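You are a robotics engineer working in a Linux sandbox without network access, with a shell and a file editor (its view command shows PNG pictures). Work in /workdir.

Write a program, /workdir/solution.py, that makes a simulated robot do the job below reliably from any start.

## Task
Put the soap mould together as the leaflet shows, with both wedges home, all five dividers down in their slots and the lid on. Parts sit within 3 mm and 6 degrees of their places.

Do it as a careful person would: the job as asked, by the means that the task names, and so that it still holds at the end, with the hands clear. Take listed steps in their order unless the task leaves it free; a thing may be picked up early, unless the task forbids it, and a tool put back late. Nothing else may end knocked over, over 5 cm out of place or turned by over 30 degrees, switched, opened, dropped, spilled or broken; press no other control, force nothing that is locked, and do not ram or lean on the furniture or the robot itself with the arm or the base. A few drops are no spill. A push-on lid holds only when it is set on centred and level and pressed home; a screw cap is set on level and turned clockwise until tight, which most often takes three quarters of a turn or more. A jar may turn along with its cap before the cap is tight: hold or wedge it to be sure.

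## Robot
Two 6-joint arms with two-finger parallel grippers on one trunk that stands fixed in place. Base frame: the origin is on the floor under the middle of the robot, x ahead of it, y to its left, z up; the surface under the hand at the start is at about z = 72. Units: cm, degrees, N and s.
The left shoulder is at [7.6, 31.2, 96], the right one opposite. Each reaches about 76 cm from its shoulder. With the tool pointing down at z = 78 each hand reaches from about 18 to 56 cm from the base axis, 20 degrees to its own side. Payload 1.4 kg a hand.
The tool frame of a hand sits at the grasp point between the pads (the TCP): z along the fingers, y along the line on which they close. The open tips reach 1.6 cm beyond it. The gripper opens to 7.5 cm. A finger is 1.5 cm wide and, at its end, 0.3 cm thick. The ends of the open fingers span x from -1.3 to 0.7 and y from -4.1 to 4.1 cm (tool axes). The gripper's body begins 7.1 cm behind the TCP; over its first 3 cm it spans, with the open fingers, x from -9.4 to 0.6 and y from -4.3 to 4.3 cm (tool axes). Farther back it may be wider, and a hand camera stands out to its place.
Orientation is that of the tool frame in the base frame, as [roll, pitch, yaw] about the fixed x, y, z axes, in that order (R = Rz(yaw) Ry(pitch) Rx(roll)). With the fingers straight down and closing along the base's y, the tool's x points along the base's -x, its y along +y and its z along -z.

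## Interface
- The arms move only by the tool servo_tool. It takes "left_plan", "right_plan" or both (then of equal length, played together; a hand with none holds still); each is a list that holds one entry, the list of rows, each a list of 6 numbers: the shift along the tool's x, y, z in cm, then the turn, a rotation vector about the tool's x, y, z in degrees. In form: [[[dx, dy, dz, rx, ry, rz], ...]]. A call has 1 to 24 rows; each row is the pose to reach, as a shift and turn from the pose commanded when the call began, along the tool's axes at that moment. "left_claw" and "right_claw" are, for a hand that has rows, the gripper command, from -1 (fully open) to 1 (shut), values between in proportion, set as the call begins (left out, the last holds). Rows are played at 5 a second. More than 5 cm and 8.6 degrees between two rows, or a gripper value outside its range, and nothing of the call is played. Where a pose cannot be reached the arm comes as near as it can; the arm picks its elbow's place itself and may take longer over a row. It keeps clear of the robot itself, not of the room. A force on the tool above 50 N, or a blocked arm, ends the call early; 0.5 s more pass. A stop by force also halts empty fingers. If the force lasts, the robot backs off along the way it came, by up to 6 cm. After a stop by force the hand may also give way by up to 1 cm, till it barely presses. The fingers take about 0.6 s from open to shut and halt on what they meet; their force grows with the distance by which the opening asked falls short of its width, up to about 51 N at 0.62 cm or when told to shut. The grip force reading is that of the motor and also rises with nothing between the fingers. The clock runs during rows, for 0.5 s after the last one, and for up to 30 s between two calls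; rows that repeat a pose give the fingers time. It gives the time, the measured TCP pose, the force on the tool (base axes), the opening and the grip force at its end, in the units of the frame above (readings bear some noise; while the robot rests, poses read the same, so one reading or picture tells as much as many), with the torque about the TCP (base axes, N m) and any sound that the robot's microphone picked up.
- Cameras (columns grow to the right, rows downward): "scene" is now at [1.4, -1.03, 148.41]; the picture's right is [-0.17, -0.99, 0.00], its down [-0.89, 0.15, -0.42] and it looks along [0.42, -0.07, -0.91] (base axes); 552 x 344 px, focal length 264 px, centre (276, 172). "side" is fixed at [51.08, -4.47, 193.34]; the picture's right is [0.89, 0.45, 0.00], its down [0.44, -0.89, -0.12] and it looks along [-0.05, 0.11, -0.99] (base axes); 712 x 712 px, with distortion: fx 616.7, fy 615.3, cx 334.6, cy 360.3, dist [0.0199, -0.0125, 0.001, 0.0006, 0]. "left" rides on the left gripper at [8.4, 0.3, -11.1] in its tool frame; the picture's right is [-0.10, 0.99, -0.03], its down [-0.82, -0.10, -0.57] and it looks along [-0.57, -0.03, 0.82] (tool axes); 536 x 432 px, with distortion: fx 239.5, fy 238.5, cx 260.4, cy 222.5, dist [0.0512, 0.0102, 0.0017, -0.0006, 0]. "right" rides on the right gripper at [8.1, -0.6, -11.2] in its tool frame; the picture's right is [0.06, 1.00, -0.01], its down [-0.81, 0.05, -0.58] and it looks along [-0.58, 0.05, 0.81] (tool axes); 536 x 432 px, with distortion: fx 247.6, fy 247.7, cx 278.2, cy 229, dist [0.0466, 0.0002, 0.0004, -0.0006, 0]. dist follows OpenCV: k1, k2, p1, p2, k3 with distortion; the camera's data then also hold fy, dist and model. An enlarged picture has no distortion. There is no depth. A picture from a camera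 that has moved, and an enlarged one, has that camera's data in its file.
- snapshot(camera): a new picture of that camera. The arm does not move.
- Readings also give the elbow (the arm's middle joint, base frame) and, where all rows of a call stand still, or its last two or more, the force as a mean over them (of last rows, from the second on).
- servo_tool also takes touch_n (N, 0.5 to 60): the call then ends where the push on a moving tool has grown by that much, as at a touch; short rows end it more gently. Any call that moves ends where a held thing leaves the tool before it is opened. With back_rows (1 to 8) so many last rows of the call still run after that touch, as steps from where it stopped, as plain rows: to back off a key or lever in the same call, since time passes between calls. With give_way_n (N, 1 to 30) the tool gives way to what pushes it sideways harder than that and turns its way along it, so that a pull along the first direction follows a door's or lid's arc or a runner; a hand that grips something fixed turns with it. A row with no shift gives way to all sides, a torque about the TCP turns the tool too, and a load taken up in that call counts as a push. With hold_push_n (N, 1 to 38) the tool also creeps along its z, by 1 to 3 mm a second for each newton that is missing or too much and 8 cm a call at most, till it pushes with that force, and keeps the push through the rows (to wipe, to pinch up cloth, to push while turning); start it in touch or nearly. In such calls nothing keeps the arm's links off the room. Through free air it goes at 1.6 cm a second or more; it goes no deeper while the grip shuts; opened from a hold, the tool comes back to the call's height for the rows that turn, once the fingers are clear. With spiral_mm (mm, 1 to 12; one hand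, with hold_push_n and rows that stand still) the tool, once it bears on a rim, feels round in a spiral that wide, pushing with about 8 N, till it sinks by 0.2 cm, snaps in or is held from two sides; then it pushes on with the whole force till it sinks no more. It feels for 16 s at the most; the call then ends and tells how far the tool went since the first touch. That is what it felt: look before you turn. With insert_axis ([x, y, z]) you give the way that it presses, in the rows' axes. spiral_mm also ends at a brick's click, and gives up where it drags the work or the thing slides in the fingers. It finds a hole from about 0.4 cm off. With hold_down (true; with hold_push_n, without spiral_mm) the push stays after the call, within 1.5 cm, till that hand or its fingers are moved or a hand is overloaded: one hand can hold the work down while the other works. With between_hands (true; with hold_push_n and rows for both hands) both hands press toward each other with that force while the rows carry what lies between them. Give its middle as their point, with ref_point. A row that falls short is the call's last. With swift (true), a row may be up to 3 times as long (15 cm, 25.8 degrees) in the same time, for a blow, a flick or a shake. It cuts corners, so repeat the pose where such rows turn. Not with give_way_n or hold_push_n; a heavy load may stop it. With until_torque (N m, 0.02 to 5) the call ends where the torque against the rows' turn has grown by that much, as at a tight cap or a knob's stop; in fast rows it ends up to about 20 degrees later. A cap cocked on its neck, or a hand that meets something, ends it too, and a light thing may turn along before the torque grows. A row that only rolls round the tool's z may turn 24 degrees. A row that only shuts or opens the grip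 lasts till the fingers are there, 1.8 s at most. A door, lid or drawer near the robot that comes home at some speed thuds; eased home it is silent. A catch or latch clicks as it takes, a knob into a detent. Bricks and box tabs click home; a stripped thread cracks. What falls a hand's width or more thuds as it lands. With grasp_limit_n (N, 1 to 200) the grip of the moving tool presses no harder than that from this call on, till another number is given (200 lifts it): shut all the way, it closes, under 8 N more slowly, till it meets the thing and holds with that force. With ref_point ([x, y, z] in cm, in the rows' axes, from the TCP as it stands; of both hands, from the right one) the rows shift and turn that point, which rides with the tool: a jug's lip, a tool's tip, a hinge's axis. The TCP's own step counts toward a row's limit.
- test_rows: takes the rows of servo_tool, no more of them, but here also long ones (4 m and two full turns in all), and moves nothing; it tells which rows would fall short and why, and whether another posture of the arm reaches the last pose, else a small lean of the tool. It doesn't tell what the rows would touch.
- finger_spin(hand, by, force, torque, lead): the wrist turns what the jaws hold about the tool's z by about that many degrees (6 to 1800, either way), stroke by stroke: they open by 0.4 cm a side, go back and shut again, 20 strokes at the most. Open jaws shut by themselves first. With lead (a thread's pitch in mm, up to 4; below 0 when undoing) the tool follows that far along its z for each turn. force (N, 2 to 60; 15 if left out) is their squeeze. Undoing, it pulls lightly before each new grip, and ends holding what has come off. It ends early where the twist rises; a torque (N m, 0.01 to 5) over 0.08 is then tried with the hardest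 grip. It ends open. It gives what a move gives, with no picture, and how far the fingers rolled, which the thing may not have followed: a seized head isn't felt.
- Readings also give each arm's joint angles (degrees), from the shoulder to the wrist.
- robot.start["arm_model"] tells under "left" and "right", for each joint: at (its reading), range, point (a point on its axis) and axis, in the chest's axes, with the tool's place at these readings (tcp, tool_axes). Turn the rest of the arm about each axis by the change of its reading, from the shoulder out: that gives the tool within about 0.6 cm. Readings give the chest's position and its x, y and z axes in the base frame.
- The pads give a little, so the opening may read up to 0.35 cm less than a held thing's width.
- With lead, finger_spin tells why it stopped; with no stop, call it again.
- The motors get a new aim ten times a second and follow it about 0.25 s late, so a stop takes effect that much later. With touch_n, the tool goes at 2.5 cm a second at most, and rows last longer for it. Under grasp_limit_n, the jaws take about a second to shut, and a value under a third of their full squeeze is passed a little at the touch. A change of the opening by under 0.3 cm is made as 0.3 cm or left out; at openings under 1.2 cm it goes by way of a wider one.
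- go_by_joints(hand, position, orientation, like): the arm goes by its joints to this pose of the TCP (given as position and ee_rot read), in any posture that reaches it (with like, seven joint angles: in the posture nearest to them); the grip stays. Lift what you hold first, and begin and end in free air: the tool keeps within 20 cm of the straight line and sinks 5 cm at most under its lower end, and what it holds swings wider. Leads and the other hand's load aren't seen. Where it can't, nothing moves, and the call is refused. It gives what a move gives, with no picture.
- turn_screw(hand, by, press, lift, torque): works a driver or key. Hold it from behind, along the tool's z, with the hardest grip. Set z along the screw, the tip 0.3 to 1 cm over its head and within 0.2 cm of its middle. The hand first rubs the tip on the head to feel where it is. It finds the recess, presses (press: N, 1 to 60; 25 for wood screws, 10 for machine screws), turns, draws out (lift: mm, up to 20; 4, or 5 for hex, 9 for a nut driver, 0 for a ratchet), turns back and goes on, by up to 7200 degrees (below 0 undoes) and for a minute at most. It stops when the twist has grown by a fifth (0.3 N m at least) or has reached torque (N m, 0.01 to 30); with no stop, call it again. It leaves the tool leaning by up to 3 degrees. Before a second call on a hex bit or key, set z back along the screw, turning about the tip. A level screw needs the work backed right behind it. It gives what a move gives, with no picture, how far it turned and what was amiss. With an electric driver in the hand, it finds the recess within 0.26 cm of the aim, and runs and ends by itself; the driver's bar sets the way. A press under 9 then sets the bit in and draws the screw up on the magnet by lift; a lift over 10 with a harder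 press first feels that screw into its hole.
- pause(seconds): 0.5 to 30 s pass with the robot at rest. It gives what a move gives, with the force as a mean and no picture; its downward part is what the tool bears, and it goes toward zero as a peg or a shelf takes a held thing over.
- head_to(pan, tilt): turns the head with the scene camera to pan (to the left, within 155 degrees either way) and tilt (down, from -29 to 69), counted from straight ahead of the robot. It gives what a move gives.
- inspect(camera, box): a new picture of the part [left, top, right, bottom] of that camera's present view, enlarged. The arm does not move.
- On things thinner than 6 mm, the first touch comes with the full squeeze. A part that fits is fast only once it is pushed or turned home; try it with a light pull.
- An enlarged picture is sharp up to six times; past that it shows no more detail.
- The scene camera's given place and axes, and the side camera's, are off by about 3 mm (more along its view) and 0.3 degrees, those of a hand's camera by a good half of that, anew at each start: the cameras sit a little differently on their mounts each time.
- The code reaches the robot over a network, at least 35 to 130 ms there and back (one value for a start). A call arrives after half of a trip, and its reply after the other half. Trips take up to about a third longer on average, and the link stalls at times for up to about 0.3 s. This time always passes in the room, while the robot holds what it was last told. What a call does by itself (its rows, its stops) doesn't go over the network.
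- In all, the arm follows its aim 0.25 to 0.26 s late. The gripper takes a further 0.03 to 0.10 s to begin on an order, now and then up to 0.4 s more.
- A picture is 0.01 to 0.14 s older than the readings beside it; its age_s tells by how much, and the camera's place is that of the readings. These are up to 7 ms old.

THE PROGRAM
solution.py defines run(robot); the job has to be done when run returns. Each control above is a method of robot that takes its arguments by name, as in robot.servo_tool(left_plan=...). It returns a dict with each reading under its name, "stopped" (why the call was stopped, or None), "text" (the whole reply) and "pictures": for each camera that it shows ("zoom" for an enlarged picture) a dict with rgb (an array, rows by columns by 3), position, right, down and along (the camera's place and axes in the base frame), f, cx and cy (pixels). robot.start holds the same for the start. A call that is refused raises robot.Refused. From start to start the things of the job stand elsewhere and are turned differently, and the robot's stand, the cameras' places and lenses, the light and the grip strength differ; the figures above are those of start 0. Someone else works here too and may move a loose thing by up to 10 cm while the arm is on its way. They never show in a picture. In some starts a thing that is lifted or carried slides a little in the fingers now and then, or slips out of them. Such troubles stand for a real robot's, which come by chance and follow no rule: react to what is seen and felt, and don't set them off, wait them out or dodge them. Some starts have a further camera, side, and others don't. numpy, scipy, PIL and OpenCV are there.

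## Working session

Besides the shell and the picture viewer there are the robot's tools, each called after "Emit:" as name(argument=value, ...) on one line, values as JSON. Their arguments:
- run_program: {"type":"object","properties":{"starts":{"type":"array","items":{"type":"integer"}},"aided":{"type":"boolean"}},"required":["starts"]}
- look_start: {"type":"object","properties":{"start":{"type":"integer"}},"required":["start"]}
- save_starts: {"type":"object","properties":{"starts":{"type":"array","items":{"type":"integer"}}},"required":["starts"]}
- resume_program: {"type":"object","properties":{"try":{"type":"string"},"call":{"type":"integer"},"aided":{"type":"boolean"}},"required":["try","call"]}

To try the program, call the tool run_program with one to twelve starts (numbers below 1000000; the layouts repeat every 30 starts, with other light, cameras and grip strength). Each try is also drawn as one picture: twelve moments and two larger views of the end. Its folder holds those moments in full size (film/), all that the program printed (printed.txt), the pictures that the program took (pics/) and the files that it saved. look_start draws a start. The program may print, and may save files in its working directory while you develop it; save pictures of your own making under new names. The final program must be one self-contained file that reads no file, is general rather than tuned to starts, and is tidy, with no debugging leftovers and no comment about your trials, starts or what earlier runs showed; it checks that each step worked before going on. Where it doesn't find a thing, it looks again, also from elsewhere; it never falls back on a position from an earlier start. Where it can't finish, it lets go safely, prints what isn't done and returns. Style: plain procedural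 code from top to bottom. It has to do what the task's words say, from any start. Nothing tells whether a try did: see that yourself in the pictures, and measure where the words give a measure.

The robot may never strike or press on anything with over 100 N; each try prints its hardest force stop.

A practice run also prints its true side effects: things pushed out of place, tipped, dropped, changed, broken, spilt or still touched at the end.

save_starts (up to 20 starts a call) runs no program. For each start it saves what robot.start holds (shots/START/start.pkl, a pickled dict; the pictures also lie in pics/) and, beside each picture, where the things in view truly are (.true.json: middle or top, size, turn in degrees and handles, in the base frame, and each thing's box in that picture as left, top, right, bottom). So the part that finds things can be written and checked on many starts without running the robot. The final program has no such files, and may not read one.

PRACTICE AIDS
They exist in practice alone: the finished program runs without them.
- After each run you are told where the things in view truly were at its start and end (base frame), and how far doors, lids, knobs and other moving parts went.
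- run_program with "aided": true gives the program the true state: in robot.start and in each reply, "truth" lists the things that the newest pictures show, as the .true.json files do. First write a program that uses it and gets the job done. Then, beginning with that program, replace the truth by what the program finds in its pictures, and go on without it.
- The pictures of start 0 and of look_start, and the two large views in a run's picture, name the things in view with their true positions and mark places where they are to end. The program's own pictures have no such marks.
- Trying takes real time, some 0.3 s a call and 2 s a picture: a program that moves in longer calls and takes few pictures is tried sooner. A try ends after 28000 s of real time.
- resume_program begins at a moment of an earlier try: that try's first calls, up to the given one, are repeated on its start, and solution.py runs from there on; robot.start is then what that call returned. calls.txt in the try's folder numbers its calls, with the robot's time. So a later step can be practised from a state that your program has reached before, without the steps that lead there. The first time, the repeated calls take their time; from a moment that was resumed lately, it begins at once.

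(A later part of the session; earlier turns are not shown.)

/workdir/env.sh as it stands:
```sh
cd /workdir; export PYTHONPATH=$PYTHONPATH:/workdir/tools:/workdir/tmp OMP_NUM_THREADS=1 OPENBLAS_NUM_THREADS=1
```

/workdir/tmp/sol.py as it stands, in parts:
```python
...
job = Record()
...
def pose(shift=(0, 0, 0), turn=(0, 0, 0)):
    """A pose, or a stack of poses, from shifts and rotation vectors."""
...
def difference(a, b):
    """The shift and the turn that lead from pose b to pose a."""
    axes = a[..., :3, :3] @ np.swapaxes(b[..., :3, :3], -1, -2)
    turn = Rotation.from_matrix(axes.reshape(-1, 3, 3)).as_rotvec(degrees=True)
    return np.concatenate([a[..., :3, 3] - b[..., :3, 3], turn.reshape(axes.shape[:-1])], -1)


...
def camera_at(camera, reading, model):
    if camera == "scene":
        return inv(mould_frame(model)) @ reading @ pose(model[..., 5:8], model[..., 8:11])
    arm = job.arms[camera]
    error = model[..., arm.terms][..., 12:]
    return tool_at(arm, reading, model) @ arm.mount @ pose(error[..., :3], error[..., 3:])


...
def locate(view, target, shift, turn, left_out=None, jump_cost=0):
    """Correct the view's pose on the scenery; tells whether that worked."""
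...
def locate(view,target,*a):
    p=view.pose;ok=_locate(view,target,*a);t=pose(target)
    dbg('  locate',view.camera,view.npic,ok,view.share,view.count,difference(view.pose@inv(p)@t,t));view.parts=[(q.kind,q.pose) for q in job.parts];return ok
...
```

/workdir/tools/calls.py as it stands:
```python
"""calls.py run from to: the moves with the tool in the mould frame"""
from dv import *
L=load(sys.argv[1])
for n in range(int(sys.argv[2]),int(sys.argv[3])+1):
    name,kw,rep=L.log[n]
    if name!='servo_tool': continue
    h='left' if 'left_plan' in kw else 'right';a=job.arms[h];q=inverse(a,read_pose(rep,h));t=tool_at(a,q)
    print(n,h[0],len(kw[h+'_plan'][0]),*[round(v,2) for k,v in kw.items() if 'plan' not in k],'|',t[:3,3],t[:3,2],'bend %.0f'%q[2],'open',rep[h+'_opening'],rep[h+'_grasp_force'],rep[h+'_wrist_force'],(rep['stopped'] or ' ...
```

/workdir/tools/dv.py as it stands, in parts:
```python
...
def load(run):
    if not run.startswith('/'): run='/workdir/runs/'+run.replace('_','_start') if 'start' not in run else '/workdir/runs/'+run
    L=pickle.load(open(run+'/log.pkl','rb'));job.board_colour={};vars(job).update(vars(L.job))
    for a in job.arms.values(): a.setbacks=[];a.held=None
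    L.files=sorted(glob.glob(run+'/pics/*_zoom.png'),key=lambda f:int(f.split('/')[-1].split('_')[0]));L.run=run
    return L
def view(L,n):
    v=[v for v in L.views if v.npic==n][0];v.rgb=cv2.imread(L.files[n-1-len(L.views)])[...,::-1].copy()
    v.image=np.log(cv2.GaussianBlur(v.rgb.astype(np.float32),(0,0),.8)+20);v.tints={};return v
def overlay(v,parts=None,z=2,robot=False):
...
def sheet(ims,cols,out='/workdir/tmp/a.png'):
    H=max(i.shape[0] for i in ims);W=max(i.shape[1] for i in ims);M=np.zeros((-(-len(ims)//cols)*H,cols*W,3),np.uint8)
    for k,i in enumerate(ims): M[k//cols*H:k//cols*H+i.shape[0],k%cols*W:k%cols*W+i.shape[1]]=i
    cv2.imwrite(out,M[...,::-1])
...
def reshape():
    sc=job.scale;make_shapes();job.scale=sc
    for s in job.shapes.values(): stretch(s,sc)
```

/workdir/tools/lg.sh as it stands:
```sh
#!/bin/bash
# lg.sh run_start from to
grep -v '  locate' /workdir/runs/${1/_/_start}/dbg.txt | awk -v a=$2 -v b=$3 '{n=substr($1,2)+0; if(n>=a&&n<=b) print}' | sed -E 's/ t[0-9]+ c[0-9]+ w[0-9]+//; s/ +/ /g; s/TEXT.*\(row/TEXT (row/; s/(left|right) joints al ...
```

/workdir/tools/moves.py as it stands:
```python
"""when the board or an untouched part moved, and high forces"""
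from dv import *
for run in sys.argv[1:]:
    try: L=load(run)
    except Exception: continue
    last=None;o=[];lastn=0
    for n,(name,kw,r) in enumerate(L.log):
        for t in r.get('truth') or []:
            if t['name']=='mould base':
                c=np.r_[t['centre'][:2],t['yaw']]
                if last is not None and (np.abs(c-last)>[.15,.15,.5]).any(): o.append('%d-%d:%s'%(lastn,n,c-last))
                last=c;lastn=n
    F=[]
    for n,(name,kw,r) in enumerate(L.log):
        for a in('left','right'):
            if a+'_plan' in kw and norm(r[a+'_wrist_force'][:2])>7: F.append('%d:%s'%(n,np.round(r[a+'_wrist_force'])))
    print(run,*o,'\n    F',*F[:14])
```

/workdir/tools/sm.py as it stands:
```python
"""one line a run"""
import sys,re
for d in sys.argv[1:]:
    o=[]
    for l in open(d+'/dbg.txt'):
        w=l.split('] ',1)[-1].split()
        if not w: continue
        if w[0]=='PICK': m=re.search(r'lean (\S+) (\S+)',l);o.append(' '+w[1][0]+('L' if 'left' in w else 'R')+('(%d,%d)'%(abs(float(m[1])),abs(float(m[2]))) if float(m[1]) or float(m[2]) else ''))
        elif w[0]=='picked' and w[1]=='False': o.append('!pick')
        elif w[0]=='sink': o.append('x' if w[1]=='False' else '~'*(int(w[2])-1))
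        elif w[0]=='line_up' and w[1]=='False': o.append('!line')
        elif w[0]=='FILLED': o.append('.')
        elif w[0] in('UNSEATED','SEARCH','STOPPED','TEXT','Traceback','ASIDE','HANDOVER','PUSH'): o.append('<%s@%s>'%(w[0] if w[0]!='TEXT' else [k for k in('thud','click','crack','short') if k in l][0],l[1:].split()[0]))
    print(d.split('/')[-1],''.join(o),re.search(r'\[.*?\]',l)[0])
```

Emit:
run_program(starts=[77,62,78,73,82,60], aided=true)

```text
start 77: the program ran to its end; ended at 1617 s after 1105 calls; force stops 0; side effects: none; picture: runs/020_start77/film.png
truly, at the start (base frame, cm): slotted side middle [64.8, 35.8, 75.3], turned 96.0 degrees; slotted side middle [59.1, 35.2, 75.3], turned 96.0 degrees; end board middle [48.5, 40.3, 74.7], turned 96.0 degrees; end board middle [49.0, 35.1, 74.7], turned 96.0 degrees; divider middle [52.3, -9.2, 74.7], turned 96.0 degrees; divider middle [52.7, -13.1, 74.7], turned 96.0 degrees; divider middle [53.1, -17.1, 74.7], turned 96.0 degrees; divider middle [53.6, -19.1, 74.7], turned 94.0 degrees; divider middle [52.5, -23.8, 74.7], turned 110.0 degrees; wedge middle [52.5, 23.7, 74.4], turned -83.0 degrees; wedge middle [55.2, 31.1, 73.2], turned 96.0 degrees; mould lid middle [77.8, -16.4, 73.9], turned 25.0 degrees; cotton bud box middle [47.7, -43.5, 75.7], turned -42.0 degrees; mould board middle [57.6, 8.6, 73.0], turned -84.0 degrees; roll-on deodorant middle [38.2, 63.6, 76.2], turned -75.0 degrees; mould base middle [63.3, 9.3, 74.4], turned -84.0 degrees
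truly, at the end (base frame, cm): slotted side middle [58.9, 9.0, 77.5], turned 94.0 degrees; slotted side middle [67.9, 9.6, 77.1], turned -86.0 degrees; end board middle [62.9, 18.0, 77.9], turned 94.0 degrees; end board middle [64.1, 0.6, 77.8], turned 94.0 degrees; divider middle [52.5, -9.2, 74.7], turned 96.0 degrees; divider middle [63.1, 14.8, 77.9], turned 94.0 degrees; divider middle [53.3, -17.1, 74.7], turned 96.0 degrees; divider middle [53.8, -19.1, 74.7], turned 94.0 degrees; divider middle [52.7, -23.8, 74.7], turned 109.0 degrees; wedge middle [46.3, 10.4, 73.3], turned 135.0 degrees; wedge middle [56.5, 15.1, 76.7], turned -86.0 degrees; mould lid middle [78.0, -16.4, 73.9], turned 24.0 degrees; cotton bud box middle [47.7, -43.5, 75.7], turned -42.0 degrees; roll-on deodorant middle [38.2, 63.6, 76.2], turned -75.0 degrees
truly, parts that move: brown carton back bottom flap turns from 90 (shut) to 0 (open) degrees: 0 at the start, 0 to 0 on the way, 0 at the end; brown carton left bottom flap turns from 90 (shut) to 0 (open) degrees: 0 at the start, 0 to 0 on the way, 0 at the end
Not done, not in place: wedge, wedge, divider, divider, divider, divider, lid

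start 62: the program ran to its end; ended at 801 s after 672 calls; force stops 0; side effects: none; picture: runs/020_start62/film.png
truly, at the start (base frame, cm): slotted side middle [55.6, 41.9, 74.6], turned 104.0 degrees; slotted side middle [49.8, 40.5, 74.6], turned 104.0 degrees; end board middle [38.1, 44.4, 74.0], turned 104.0 degrees; end board middle [39.4, 39.1, 74.0], turned 104.0 degrees; divider middle [46.5, -5.5, 74.0], turned 106.0 degrees; divider middle [49.8, -10.2, 74.0], turned 104.0 degrees; divider middle [50.7, -14.3, 74.0], turned 104.0 degrees; divider middle [53.0, -16.7, 74.0], turned 105.0 degrees; divider middle [52.1, -21.0, 74.0], turned 111.0 degrees; wedge middle [40.7, 32.2, 73.7], turned -76.0 degrees; wedge middle [47.6, 16.2, 72.5], turned 156.0 degrees; mould lid middle [67.5, -4.1, 73.4], turned 16.0 degrees; toothpaste tube middle [57.0, -40.5, 77.6], turned -116.0 degrees; roll-on deodorant middle [71.2, -39.2, 75.5], turned -15.0 degrees; mould board middle [51.8, 12.9, 72.3], turned -76.0 degrees; mould base middle [57.6, 14.3, 73.7], turned -76.0 degrees
truly, at the end (base frame, cm): slotted side middle [53.1, 13.2, 76.2], turned 104.0 degrees; slotted side middle [62.1, 15.5, 76.2], turned -76.0 degrees; end board middle [55.5, 23.2, 76.7], turned 104.0 degrees; end board middle [59.8, 5.5, 76.7], turned 104.0 degrees; divider middle [56.3, 19.9, 76.7], turned 104.0 degrees; divider middle [57.0, 17.2, 76.7], turned 104.0 degrees; divider middle [59.0, 8.8, 76.7], turned 104.0 degrees; divider middle [58.3, 11.6, 76.7], turned 104.0 degrees; divider middle [57.7, 14.4, 76.7], turned 104.0 degrees; wedge middle [49.5, 19.0, 75.3], turned -77.0 degrees; wedge middle [52.6, 6.5, 75.3], turned -77.0 degrees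; mould lid middle [57.7, 14.3, 80.7], turned 104.0 degrees; toothpaste tube middle [57.0, -40.5, 77.6], turned -116.0 degrees

start 78: the program ran to its end; ended at 1232 s after 1014 calls; force stops 0; side effects: none; picture: runs/020_start78/film.png
truly, at the start (base frame, cm): slotted side middle [69.9, 20.6, 72.3], turned 80.0 degrees; slotted side middle [64.0, 21.6, 72.3], turned 80.0 degrees; end board middle [54.9, 29.7, 71.7], turned 80.0 degrees; end board middle [54.0, 24.4, 71.7], turned 80.0 degrees; divider middle [42.9, -22.0, 71.7], turned 74.0 degrees; divider middle [43.8, -24.7, 71.7], turned 80.0 degrees; divider middle [42.7, -26.9, 71.7], turned 81.0 degrees; divider middle [42.4, -32.9, 71.7], turned 80.0 degrees; divider middle [41.6, -37.0, 71.7], turned 80.0 degrees; wedge middle [57.3, 11.7, 69.8], turned 28.0 degrees; wedge middle [50.4, 3.5, 69.8], turned 120.0 degrees; mould lid middle [60.4, -34.5, 71.1], turned -1.0 degrees; mould board middle [54.9, -4.4, 70.1], turned -100.0 degrees; mould base middle [60.8, -5.4, 71.4], turned -100.0 degrees
truly, at the end (base frame, cm): slotted side middle [56.3, -4.8, 73.8], turned 80.0 degrees; slotted side middle [65.5, -6.4, 73.8], turned -100.0 degrees; end board middle [62.5, 3.3, 74.4], turned 80.0 degrees; end board middle [59.4, -14.5, 74.4], turned -100.0 degrees; divider middle [61.9, 0.0, 74.4], turned 80.0 degrees; divider middle [60.9, -5.6, 74.4], turned 80.0 degrees; divider middle [61.4, -2.8, 74.4], turned 80.0 degrees; divider middle [60.5, -8.4, 74.4], turned 80.0 degrees; divider middle [60.0, -11.2, 74.4], turned 80.0 degrees; wedge middle [53.2, -10.8, 72.9], turned -100.0 degrees; wedge middle [55.4, 1.9, 72.9], turned -100.0 degrees; mould lid middle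 [61.0, -5.5, 78.2], turned 80.0 degrees

start 73: the program ran to its end; ended at 1240 s after 917 calls; force stops 0; side effects: none; picture: runs/020_start73/film.png
truly, at the start (base frame, cm): slotted side middle [65.7, 24.5, 79.3], turned 92.0 degrees; slotted side middle [59.8, 24.3, 79.3], turned 92.0 degrees; end board middle [49.2, 30.2, 78.7], turned 92.0 degrees; end board middle [49.4, 24.8, 78.7], turned 92.0 degrees; divider middle [49.2, -19.1, 78.7], turned 92.0 degrees; divider middle [48.2, -26.5, 78.7], turned 93.0 degrees; divider middle [50.5, -31.0, 78.7], turned 84.0 degrees; divider middle [50.4, -33.4, 78.7], turned 92.0 degrees; divider middle [50.2, -36.1, 78.7], turned 88.0 degrees; wedge middle [49.4, 17.9, 78.4], turned -88.0 degrees; wedge middle [53.6, 19.9, 77.2], turned 24.0 degrees; mould lid middle [73.2, -28.4, 78.1], turned -32.0 degrees
truly, at the end (base frame, cm): slotted side middle [57.8, -2.9, 80.9], turned 92.0 degrees; slotted side middle [67.1, -2.5, 80.9], turned -88.0 degrees; end board middle [62.8, -11.7, 81.5], turned -88.0 degrees; end board middle [62.2, 6.3, 81.5], turned 92.0 degrees; divider middle [62.3, 3.0, 81.5], turned 92.0 degrees; divider middle [62.5, -2.7, 81.5], turned 92.0 degrees; divider middle [62.4, 0.2, 81.5], turned 92.0 degrees; divider middle [62.6, -5.5, 81.5], turned 92.0 degrees; divider middle [62.7, -8.4, 81.5], turned 92.0 degrees; wedge middle [55.5, 3.3, 80.0], turned -88.0 degrees; wedge middle [55.9, -9.3, 80.0], turned -88.0 degrees; mould lid middle [62.5, -4.5, 85.7], turned -89.0 degrees
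Not done, not in place: end board, divider, divider, divider, divider, divider, lid

start 82: the program ran to its end; ended at 695 s after 599 calls; force stops 0; side effects: none; picture: runs/020_start82/film.png
truly, at the start (base frame, cm): slotted side middle [50.4, 44.3, 74.6], turned 105.0 degrees; slotted side middle [44.6, 42.7, 74.6], turned 105.0 degrees; end board middle [32.8, 46.3, 74.0], turned 105.0 degrees; end board middle [34.2, 41.0, 74.0], turned 105.0 degrees; divider middle [45.3, -6.0, 74.0], turned 105.0 degrees; divider middle [45.8, -8.2, 74.0], turned 105.0 degrees; divider middle [46.8, -12.2, 74.0], turned 105.0 degrees; divider middle [48.1, -14.1, 74.0], turned 102.0 degrees; divider middle [49.0, -20.3, 74.0], turned 105.0 degrees; wedge middle [35.7, 34.2, 73.7], turned -75.0 degrees; wedge middle [40.7, 15.5, 72.6], turned 63.0 degrees; mould lid middle [70.8, -5.7, 73.3], turned -38.0 degrees; mould board middle [47.3, 15.1, 72.4], turned -75.0 degrees; mould base middle [53.1, 16.6, 73.7], turned -75.0 degrees
truly, at the end (base frame, cm): slotted side middle [57.6, 17.8, 76.1], turned -75.0 degrees; slotted side middle [48.6, 15.5, 76.1], turned 105.0 degrees; end board middle [55.4, 7.8, 76.7], turned 104.0 degrees; end board middle [50.7, 25.5, 76.7], turned 105.0 degrees; divider middle [51.6, 22.2, 76.7], turned 104.0 degrees; divider middle [52.3, 19.4, 76.7], turned 104.0 degrees; divider middle [53.1, 16.6, 76.7], turned 104.0 degrees; divider middle [53.8, 13.8, 76.7], turned 104.0 degrees; divider middle [54.6, 11.1, 76.7], turned 104.0 degrees; wedge middle [44.9, 21.1, 75.3], turned -75.0 degrees; wedge middle [48.2, 8.6, 75.3], turned -75.0 degrees; mould lid middle [53.2, 16.7, 80.6], turned -75.0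 degrees; mould board middle [47.3, 15.1, 72.4], turned -75.0 degrees; mould base middle [53.1, 16.6, 73.7], turned -75.0 degrees
truly, parts that move: brown carton back bottom flap turns from 90 (shut) to 0 (open) degrees: 0 at the start, 0 to 0 on the way, 0 at the end

start 60: the program ran to its end; ended at 733 s after 623 calls; force stops 0; side effects: none; picture: runs/020_start60/film.png
truly, at the start (base frame, cm): slotted side middle [60.6, 25.6, 76.2], turned 91.0 degrees; slotted side middle [54.8, 25.5, 76.2], turned 91.0 degrees; end board middle [44.6, 31.7, 75.7], turned 91.0 degrees; end board middle [44.7, 26.4, 75.7], turned 91.0 degrees; divider middle [42.5, -17.3, 75.7], turned 89.0 degrees; divider middle [44.7, -20.8, 75.7], turned 91.0 degrees; divider middle [45.8, -25.5, 75.7], turned 87.0 degrees; divider middle [44.0, -30.6, 75.7], turned 91.0 degrees; divider middle [44.3, -36.9, 75.7], turned 102.0 degrees; wedge middle [45.0, -3.3, 73.8], turned 6.0 degrees; wedge middle [47.0, 22.0, 75.4], turned -111.0 degrees; mould lid middle [64.1, -35.1, 75.1], turned -141.0 degrees; mould board middle [50.9, -1.0, 74.1], turned -89.0 degrees; roll-on deodorant middle [35.5, 46.4, 77.4], turned 59.0 degrees; mould base middle [56.6, -1.0, 75.4], turned -89.0 degrees
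truly, at the end (base frame, cm): slotted side middle [52.1, -1.0, 77.7], turned 91.0 degrees; slotted side middle [61.2, -0.8, 77.7], turned -89.0 degrees; end board middle [56.7, -9.7, 78.3], turned 91.0 degrees; end board middle [56.5, 7.9, 78.3], turned 91.0 degrees; divider middle [56.6, -3.7, 78.3], turned 91.0 degrees; divider middle [56.6, 1.9, 78.3], turned 91.0 degrees; divider middle [56.6, -0.9, 78.3], turned 91.0 degrees; divider middle [56.7, -6.5, 78.3], turned 91.0 degrees; divider middle [56.5, 4.7, 78.3], turned 91.0 degrees; wedge middle [50.1, -7.3, 76.9], turned -89.0 degrees; wedge middle [50.0, 5.3, 76.9], turned -89.0 degrees; mould lid middle [56.7, -0.9, 82.0], turned -89.0 degrees; roll-on deodorant middle [35.5, 46.4, 77.4], turned 59.0 degrees
```

```bash
. /workdir/env.sh; python tools/sm.py runs/020_* | cut -c1-700; python tools/moves.py 020_{77,62,78,73,82,60}
```

```text
020_start60  sL(0,18)~~. sL(6,0). eL. eL~~~. wL. wR wL wL. dR. dR~. dR. dR. dR~. lR. [623 p295 t732 c109 w1136]
020_start62  sL(0,6)~~. sL. eL. eL. wL. wL wL wL. dL. dL. dR. dR. dR.<PUSH@541><SEARCH@553> lR!line<ASIDE@602><SEARCH@607><SEARCH@615>. lL. [672 p326 t801 c138 w1218]
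020_start73  sL(12,42)~~. sL(18,0)!line!pick sL(24,0)!line!pick sL(24,0)<STOPPED@110><STOPPED@112> sL!line. eL~. eL eR~. wL. wL wR wR. dR. dR~~. dR. dR. dR~~.<PUSH@654><SEARCH@666> lR!line<STOPPED@719><SEARCH@724><SEARCH@734>...<SEARCH@763><SEARCH@815><PUSH@852><SEARCH@857><PUSH@895><PUSH@898><PUSH@901><PUSH@904><PUSH@907><PUSH@910><PUSH@913> [917 p465 t1240 c263 w1782]
020_start77  sL(6,30). sL(24,0)<STOPPED@104> sL. eL~. eL. wL. wL wL wL!line!pick wL!line!pick wLxx. dL!line!pick dLx. dL!line!pick<SEARCH@534><SEARCH@542><UNSEATED@558><UNSEATED@558><PUSH@594> sL!line!pick.<SEARCH@626><UNSEATED@633><PUSH@677><PUSH@691>.<SEARCH@704> wL!line!line!line!line!line wL wLxxx!line!line wL!line!pick<SEARCH@950> wL!line!pick wL!line!pick wL.<SEARCH@1064><UNSEATED@1071><PUSH@1079><PUSH@1092> [1105 p565 t1616 c363 w2356]
020_start78  sL(18,36)xxxxxxxxxxxx<HANDOVER@263>~. sL(30,0) sR. eL. eL eR. wL wL wL!line wL. wL wL wL. dR. dR~. dR. dR. dR. lR. [1014 p471 t1232 c181 w2173]
020_start82  sL. sL. eL. eL~~. wL. wL wL wL. dL. dL. dL. dR~. dR.<PUSH@525><SEARCH@537> lR. [599 p290 t695 c116 w1098]
020_77 414-415:[0.2 0.  0. ] 420-421:[-0.7  0.2 -2. ] 421-422:[ 0.1 -0.1  1. ] 425-426:[-0.5  0.2 -2. ] 427-428:[ 0.1 -0.1  1. ] 696-697:[ 0.3 -0.1  0. ] 861-862:[0.2 0.  0. ] 1053-1054:[0.2 0.  0. ] 
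    F 1087:[ 7. -2.  1.]
020_62 
    F 207:[-7.  4.  3.] 454:[ 5.  6. -2.]
020_78 249-250:[ 0.2 -0.1  0. ] 310-311:[ 0.1 -0.1 -1. ] 314-315:[-0.1  0.1  1. ] 316-317:[-0.3  0.1  0. ] 
    F 104:[-6.  5.  5.] 126:[-8.  4.  6.] 128:[-7.  4.  6.] 146:[-8.  4.  5.] 149:[-7.  4.  4.] 159:[-6.  4.  5.] 163:[-8.  4.  6.] 171:[-10.   4.   6.] 218:[-6.  4.  5.] 219:[-6.  5.  5.] 229:[-7.  4.  5.] 230:[-6.  3.  2.] 233:[ 8. -1. -2.] 250:[-7.  4.  6.]
020_73 
    F 176:[ 7. -2. -1.]
020_82 
    F
020_60 600-601:[-0.1  0.1 -1. ] 
    F 52:[ 7. -1. -0.]
```

```bash
. /workdir/env.sh; tools/lg.sh 020_73 654 766 | cut -c1-170; tools/lg.sh 020_62 560 616 | cut -c1-170
```

```text
[654 p301] track divider True .99 [-.05 .02 .02 .02 .01 -.19] [298, 299, 300, 301]
[654 p301] FILLED divider [.06 .02 .05]
[654 p301] state s9/4 s4/4 e3/1 e4/1 w11/1 w9/0 d4/2 d7/3 d8/2 d6/2 d7/2
[654 p301] PUSH [18.76 4.91 1.41] [-.4 -8.55 -2.8 ]
[666 p306] track lid False .86 [. . . . . .] [304, 305, 306]
[666 p306] forget lid [26.23 9.77 -.02]
[666 p306] SEARCH lid [26.23 9.77 -.02]
[674 p311] state s9/4 s4/4 e0/0 e0/0 w11/1 w9/0 d0/0 d0/0 d0/0 d0/0 d0/0
[674 p311] hunt lid .78 [26.84 2.34 .01] [-. . 1.] [307, 308, 309, 310, 311]
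[674 p311] state s9/4 s4/4 e0/0 e0/0 w11/1 w9/0 d0/0 d0/0 d0/0 d0/0 d0/0
[674 p311] missing []
[674 p311] PICK lid right [26.84 2.34 .01] w 2.76 slack .73 cost 10.2 lean .0 .0 to [. .01 7.34]
[679 p314] track lid True .6 [-.01 -.01 -.02 .23 .03 .08] [312, 313, 314]
[683 p317] track lid True .63 [-.03 .01 -.02 -.01 .01 -.01] [315, 316, 317]
[687 p320] track lid True .58 [-.03 -. -. .03 .09 .04] [318, 319, 320]
[691 p323] track lid True .56 [ . . . .03 -.03 -.03] [321, 322, 323]
[695 p326] track lid True .59 [ .01 -. .01 .06 -.02 -.09] [324, 325, 326]
[699 p329] track lid True .57 [ .02 -. . -.13 -.01 .11] [327, 328, 329]
[699 p329] line_up True 18 [ .2 -.14 .22 -1.21 -1.87 1.13]
[708 p332] track lid True .66 [ .13 -.01 .88 1.31 2.66 -1.23] [330, 331, 332]
[713 p335] track lid True .89 [ .55 -.51 -.05 .03 .04 .09] [334, 335]
[713 p335] picked True 2.7
[713 p335] INSERT right .0 [. .01 7.34]
[718 p338] track lid False .89 [ . . -. . -. -.] [336, 337, 338]
[718 p338] line_up False 3 [-.74 -1.55 1.19 -2.73 1.78 2.93]
[718 p338] insert False 2.64 hold [ . . . -. -. -.]
[719 p338] STOPPED servo_tool stopped in row 5 (right hand): the held thing left the tool; the commanded pose is now the measured one
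[724 p341] track lid True .87 [-1.77 -.19 -4.04 -1.05 -2.07 -1.06] [340, 341]
[724 p341] forget lid [1.74 .02 7.67]
[724 p341] SEARCH lid [1.74 .02 7.67]
[734 p346] track side False .86 [-. . . -. -. -.] [342, 343, 344, 346]
[734 p346] forget side [.09 4.67 4.88]
[734 p346] track side False .83 [. . . . . .] [342, 343, 344, 346]
[734 p346] forget side [-.01 -4.67 4.88]
[734 p346] track end board False .95 [ . . . . . -.] [342, 343, 344, 346]
[734 p346] forget end board [9.08 .01 5.46]
[734 p346] track end board False .93 [ . . . . . -.] [342, 343, 344, 346]
[734 p346] forget end board [-9. .01 5.46]
[734 p346] track divider False .98 [-. . . . . -.] [342, 343, 344, 346]
[734 p346] forget divider [-5.67 .01 5.52]
[734 p346] track divider False .92 [ . -. . . . -.] [342, 343, 344, 346]
[734 p346] forget divider [-2.81 .01 5.52]
[734 p346] track divider False .97 [ . -. . . . -.] [342, 343, 344, 346]
[734 p346] forget divider [2.9 .01 5.52]
[734 p346] track divider False .99 [ . . . . . -.] [342, 343, 344, 346]
[734 p346] forget divider [5.75 .01 5.52]
[734 p346] track divider False .95 [ . . . . . -.] [342, 343, 344, 346]
[734 p346] forget divider [.04 .01 5.52]
[734 p346] state w8/0 w11/0
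[734 p346] hunt side [342, 343, 344, 346]
[734 p346] hunt lid .88 [1.73 . 7.68] [ .04 -. 1. ] [342, 343, 344, 346]
[734 p346] state w8/0 w11/0
[734 p346] hunt end board [342, 343, 344, 346]
[734 p346] hunt divider .63 [ 9.81 18.76 8.61] [-.33 .94 -.02] [342, 343, 344, 346]
[734 p346] state w8/0 w11/0
[734 p346] hunt divider [342, 343, 344, 346]
[734 p346] missing ['side', 'end board', 'divider']
[734 p346] SEARCH side [-26.6 1.4 5. ]
[741 p350] state w8/0 w11/0
[741 p350] hunt side [347, 348, 349, 350]
[741 p350] hunt end board .65 [-9.07 .19 5.57] [ . -.01 1. ] [347, 348, 349, 350]
[741 p350] FILLED end board [.19 .11 .92]
[741 p350] state w8/0 w11/0 e19/11
[741 p350] hunt end board [347, 348, 349, 350]
[741 p350] hunt divider .7 [-21.82 13.41 1.65] [-.02 .14 .99] [347, 348, 349, 350]
[741 p350] state w8/0 w11/0 e0/0
[741 p350] hunt divider [347, 348, 349, 350]
[748 p354] track divider True .56 [-.05 -.27 .3 2.08 -.12 -.5 ] [351, 352, 353, 354]
[748 p354] state w8/0 w11/0 e0/0
[748 p354] hunt side [351, 352, 353, 354]
[748 p354] hunt end board [351, 352, 353, 354]
[748 p354] hunt divider .71 [-32.14 14.49 1.7 ] [.06 .33 .94] [351, 352, 353, 354]
[748 p354] state w8/0 w11/0 e0/0
[748 p354] hunt divider .63 [-41.81 13.49 1.61] [-.18 -.13 -.97] [351, 352, 353, 354]
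[748 p354] state w8/0 w11/0 e0/0
[748 p354] hunt divider .7 [-41.5 12.04 8.35] [-.6 -.65 .46] [351, 352, 353, 354]
[748 p354] state w8/0 w11/0 e0/0
[755 p358] state w8/0 w11/0 e0/0
[755 p358] hunt side [355, 356, 357, 358]
[755 p358] hunt end board [355, 356, 357, 358]
[763 p363] track divider True .62 [ 1.08 -.34 .19 -10.5 1.55 -.44] [359, 360, 361, 362, 363]
[763 p363] track end board True .53 [-.17 -.29 -.04 .22 -.25 -.18] [359, 360, 361, 362, 363]
[763 p363] state w7/1 w12/0 e35/4
[763 p363] hunt side .91 [.01 4.7 4.88] [-. -. 1.] [359, 360, 361, 362, 363]
[763 p363] FILLED side [.03 .04 .29]
[763 p363] state w7/1 w12/0 e0/0 s3/4
[763 p363] hunt side .86 [-.04 -4.66 4.91] [. . 1.] [359, 360, 361, 362, 363]
[763 p363] FILLED side [.07 .06 .49]
[763 p363] state w7/1 w12/0 e0/0 s3/4 s7/6
[763 p363] hunt end board [359, 360, 361, 362, 363]
[763 p363] missing ['end board']
[763 p363] SEARCH end board [-29. -12. 8.]
[562 p270] state s11/4 s9/4 e2/2 e0/0 w13/2 w10/2 d0/0 d0/0 d0/0 d2/5 d0/0
[562 p270] hunt lid .82 [20.89 2.68 -.03] [ . -. 1.] [266, 267, 268, 269, 270]
[562 p270] state s11/4 s9/4 e0/0 e0/0 w13/2 w10/2 d0/0 d0/0 d0/0 d0/0 d0/0
[562 p270] missing []
[562 p270] PICK lid right [20.89 2.68 -.03] w 2.78 slack 1.4 cost 40.29 lean .0 0 to [30. 1.5 . ]
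[567 p273] track lid True .69 [-.03 .01 -.03 .28 -.07 -.12] [271, 272, 273]
[571 p276] track lid True .7 [ . -.03 .02 -. .13 .21] [274, 275, 276]
[575 p279] track lid True .74 [ .03 -.03 .02 -.16 -. .05] [277, 278, 279]
[579 p282] track lid True .72 [ .01 -. .02 .03 .05 .01] [280, 281, 282]
[583 p285] track lid True .71 [ .04 -.03 .05 -.21 -.12 -.07] [283, 284, 285]
[583 p285] line_up True 15 [-.04 .1 .17 -.05 -.56 .59]
[592 p288] track lid True .7 [ .16 -.12 .92 2. .99 -1.09] [286, 287, 288]
[592 p288] picked True 2.81
[592 p288] INSERT right 0 [30. 4. .]
[597 p291] track lid True .89 [ .33 -.21 -1.86 -6.38 -.49 1.66] [290, 291]
[597 p291] line_up False 3 [ .58 -.06 -1.29 -5.57 -.03 2.4 ]
[597 p291] insert False 2.77 hold [ 1.58 -.01 1.16 -5.29 -2.81 2.8 ]
[602 p294] track lid True .92 [ .02 .02 -.22 .26 .1 .09] [293, 294]
[602 p294] ASIDE right
[607 p294] forget lid [ .16 -15.66 3.72]
[607 p294] SEARCH lid [ .16 -15.66 3.72]
[615 p298] track wedge False .87 [ . . . -. -. -.] [295, 296, 297, 298]
[615 p298] forget wedge [ 6.45 -6.87 3.97]
[615 p298] state s11/4 s3/4 e0/0 e0/0 w12/4 d19/7 d20/10 d3/4 d14/4 d7/5
[615 p298] hunt lid .81 [ .69 -15.06 3. ] [.16 .37 .92] [295, 296, 297, 298]
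[615 p298] state s11/4 s3/4 e0/0 e0/0 w12/4 d0/0 d0/0 d0/0 d0/0 d0/0
[615 p298] hunt wedge [295, 296, 297, 298]
[615 p298] missing ['wedge']
[615 p298] SEARCH wedge [-10. -11. 20.]
```

```bash
. /workdir/env.sh; python tools/dv.py 020_73 1 327r 330r 333r 331 335 338; python tools/calls.py 020_73 698 720 | cut -c1-150
```

```text
700 r 5 | [26.98  1.71  6.12] [-0.35  0.52 -0.77] bend 42 open 3.51 0.0 [-0.5, 0.0, 0.9] 
701 r 4 | [27.12  1.74  5.2 ] [-0.35  0.53 -0.77] bend 43 open 3.51 0.0 [0.6, 0.5, -0.5] 
702 r 2 10 1.0 | [27.13  1.68  5.06] [-0.35  0.52 -0.78] bend 42 open 2.75 8.8 [0.5, -0.6, 1.2] 
703 r 2 200 1.0 | [27.08  1.71  5.04] [-0.35  0.52 -0.78] bend 42 open 2.7 50.1 [-1.7, -0.2, 0.0] 
704 r 5 | [26.9   1.23  6.57] [-0.35  0.49 -0.8 ] bend 38 open 2.7 49.9 [0.7, 0.0, -3.2] 
705 r 4 | [26.48  0.9   8.73] [-0.35  0.47 -0.81] bend 34 open 2.7 49.4 [-1.5, 0.2, -2.7] 
709 r 2 | [25.93  0.91 10.48] [-0.31  0.48 -0.82] bend 32 open 2.7 49.4 [0.7, -0.3, -2.9] 
710 r 4 | [25.51  1.08 13.08] [-0.31  0.49 -0.82] bend 26 open 2.7 50.1 [0.9, -0.7, -2.8] 
714 r 13 | [ 2.02 -1.19 13.11] [-0.02  0.72 -0.69] bend 45 open 2.67 47.9 [-0.5, -2.0, -0.8] 
715 r 4 | [ 1.71 -0.92 12.93] [-0.02  0.73 -0.68] bend 46 open 2.64 46.8 [1.3, -0.8, 1.0] 
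719 r 5 | [ 0.87 -2.37 13.81] [-0.01  0.69 -0.72] bend 42 open 0.0 36.7 [0.5, -0.4, -0.1] stopped in row 5 
720 r 3 | [ 0.31 -2.56 14.13] [-0.03  0.7  -0.72] bend 43 open 0.0 37.1 [1.2, 0.3, 0.0] 
```

View /workdir/tmp/a.png

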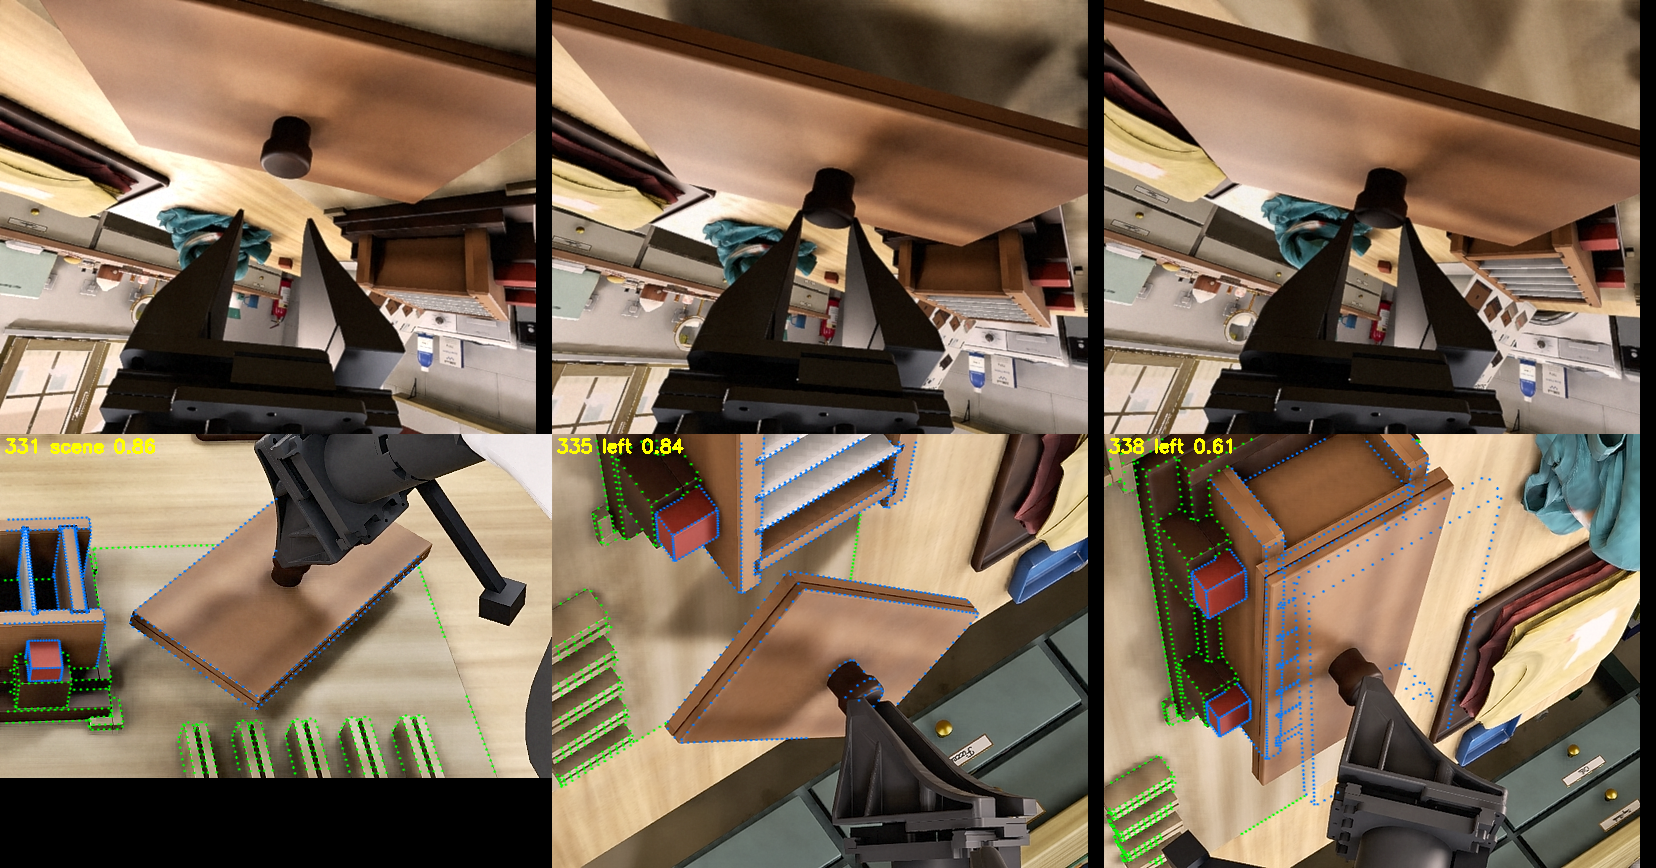

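```bash
. /workdir/env.sh; grep 'locate right \(31[2-9]\|3[23]\)' runs/020_start73/dbg.txt | sed -E 's/ +/ /g' | cut -d' ' -f7- | head -12; grep 'locate right \(2[789].\) ' runs/020_start62/dbg.txt | sed -E 's/ +/ /g' | cut -d' ' -f7- | head -9; cat > tmp/t1.py <<'E'
from dv import *
for r,ns in(('020_73',(312,327,330,333)),('020_62',(271,283,286))):
    L=load(r);reshape()
    for n in ns:
        v=view(L,n);print(n,v.doubt);job.parts=[Record(kind=k,pose=p,place=None,misses=0) for k,p in v.parts]
        v.pose=camera_at(v.camera,v.reading,job.model);locate(v,v.target,.45,.6);print('   ',v.doubt)
import collections
D=[]
for r in '020_60 020_62 020_73 020_78 020_82'.split():
    L=load(r)
    for v in L.views[20:]:
        if v.camera!='scene' and hasattr(v,'doubt'):
            e=difference(v.pose@inv(camera_at(v.camera,v.reading,job.model))@pose(v.target),pose(v.target));D.append([v.doubt[:3].max(),v.doubt[3:].max(),v.share,v.count,norm(e[:3]),norm(e[3:])])
D=np.array(D)
for lo,hi in zip([0,.01,.015,.02,.03,.05,.08],[.01,.015,.02,.03,.05,.08,9]):
    k=(D[:,0]>lo)&(D[:,0]<=hi);print(lo,k.sum(),np.median(D[k,1:4],0),np.percentile(D[k,4],[50,90,100]),np.percentile(D[k,5],[50,90,100]))
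E
python tmp/t1.py | cut -c1-150
```

```text
right 312 True 0.79 766 [-0.22 0.14 -0.42 -0.08 2.41 0.25]
right 315 True 0.77 718 [ 0.21 -0.06 -0.13 0.16 0.28 -0.4 ]
right 318 True 0.75 748 [-0.14 -0.05 -0.26 0.03 0.84 -0.11]
right 321 True 0.74 861 [-0.14 0.12 -0.53 -0.15 2. 0.43]
right 324 True 0.73 735 [-0.19 -0.03 -0.21 0.22 0.55 -0.11]
right 327 True 0.66 741 [-0.22 0.11 -0.42 0.52 2.65 0.23]
right 330 True 0.64 756 [-0.21 0.02 -0.96 -0.34 2.97 0.15]
right 333 False 0.44 779 [-0. -0. 0. -0. -0. 0.]
right 333 False 0.45 683 [-0. -0. 0. -0. -0. 0.]
right 336 False 0.27 578 [-0. 0. -0. -0. -0. 0.]
right 336 True 0.61 195 [-0.21 1.17 0.31 1.87 -0.29 3.24]
right 339 False 0.35 610 [ 0. -0. -0. -0. -0. 0.]
right 270 True 0.8 900 [-0.24 -0.05 -0.07 0.01 -0.22 -0.07]
right 271 True 0.79 328 [-0.15 0.01 -0.28 0.29 2.11 0.16]
right 274 True 0.75 407 [ 0.08 0.01 -0.45 -0.28 2.31 0.05]
right 277 True 0.76 407 [-0.2 0.01 -0.24 0.22 1.46 0.1 ]
right 280 True 0.6 396 [ 0.11 0.02 -0.06 0.45 0.49 -0.31]
right 283 True 0.62 422 [-0.29 -0.03 -0.18 -0.35 0.6 -0.4 ]
right 286 True 0.65 485 [-0.27 0.03 -0.99 -0.2 2.33 0.85]
right 289 False 0.93 14 [ 0. 0. 0. -0. -0. 0.]
right 289 False 0.93 14 [ 0. 0. 0. -0. -0. 0.]
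312 [0.04 0.03 0.02 0.06 0.05 0.1 ]
[0 p0 t0 c1 w0]   locate right 312 True 0.68 900 [-0.13  0.21 -0.38  0.    2.14  0.52]
    [0.02 0.02 0.02 0.06 0.04 0.06]
327 [0.04 0.04 0.02 0.07 0.05 0.12]
[0 p0 t0 c1 w1]   locate right 327 True 0.59 900 [ 0.16  0.16  0.31 -0.04 -0.25  0.18]
    [0.01 0.01 0.01 0.06 0.03 0.05]
330 [0.06 0.02 0.02 0.09 0.05 0.05]
[0 p0 t0 c1 w1]   locate right 330 True 0.66 900 [ 0.24  0.02  0.22 -0.01 -0.28 -0.22]
    [0.02 0.01 0.01 0.06 0.03 0.03]
333 [0.09 0.04 0.03 0.14 0.05 0.07]
[0 p0 t0 c1 w1]   locate right 333 True 0.68 900 [ 0.71 -0.18  0.21 -0.22 -0.14 -0.5 ]
    [0.02 0.02 0.01 0.06 0.03 0.03]
271 [0.03 0.04 0.03 0.09 0.1  0.22]
[0 p0 t0 c1 w1]   locate right 271 True 0.79 537 [-0.28 -0.04 -0.26  0.15  1.96 -0.45]
    [0.01 0.02 0.01 0.07 0.05 0.09]
283 [0.04 0.04 0.02 0.1  0.06 0.26]
[0 p0 t0 c1 w1]   locate right 283 True 0.65 661 [ 0.06  0.    0.12  0.14 -0.15 -0.65]
    [0.01 0.01 0.01 0.07 0.03 0.08]
286 [0.09 0.05 0.02 0.1  0.04 0.35]
[0 p0 t0 c1 w1]   locate right 286 True 0.73 655 [ 0.18 -0.02 -0.01 -0.22  0.06 -0.12]
    [0.01 0.01 0.01 0.06 0.03 0.06]
0 387 [  0.04   0.8  837.  ] [0.14 0.27 0.8 ] [0.25 0.46 0.81]
0.01 246 [  0.05   0.78 756.5 ] [0.2  0.38 0.77] [0.33 0.59 0.97]
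0.015 231 [  0.04   0.8  900.  ] [0.31 0.69 1.23] [0.42 0.66 3.75]
0.02 310 [  0.04   0.79 881.  ] [0.41 0.74 1.09] [0.44 0.67 1.62]
0.03 97 [  0.04   0.78 735.  ] [0.5  1.06 2.07] [0.53 1.59 8.54]
0.05 16 [  0.06   0.64 227.  ] [0.17 0.8  2.94] [ 0.4   3.42 11.49]
0.08 19 [ 0.5   0.83 53.  ] [0.13 0.96 2.96] [ 0.54  2.61 11.48]
```

```bash
. /workdir/env.sh; cat > tmp/t1.py <<'E'
from dv import *
I=[]
for r,n in(('020_73',312),('020_62',271)):
    L=load(r);reshape();v=view(L,n);I.append(overlay(v,z=1.4));v.pose=camera_at(v.camera,v.reading,job.model);I.append(overlay(v,z=1.4))
sheet(I,2)
E
python tmp/t1.py
```

```text
(no output)
```

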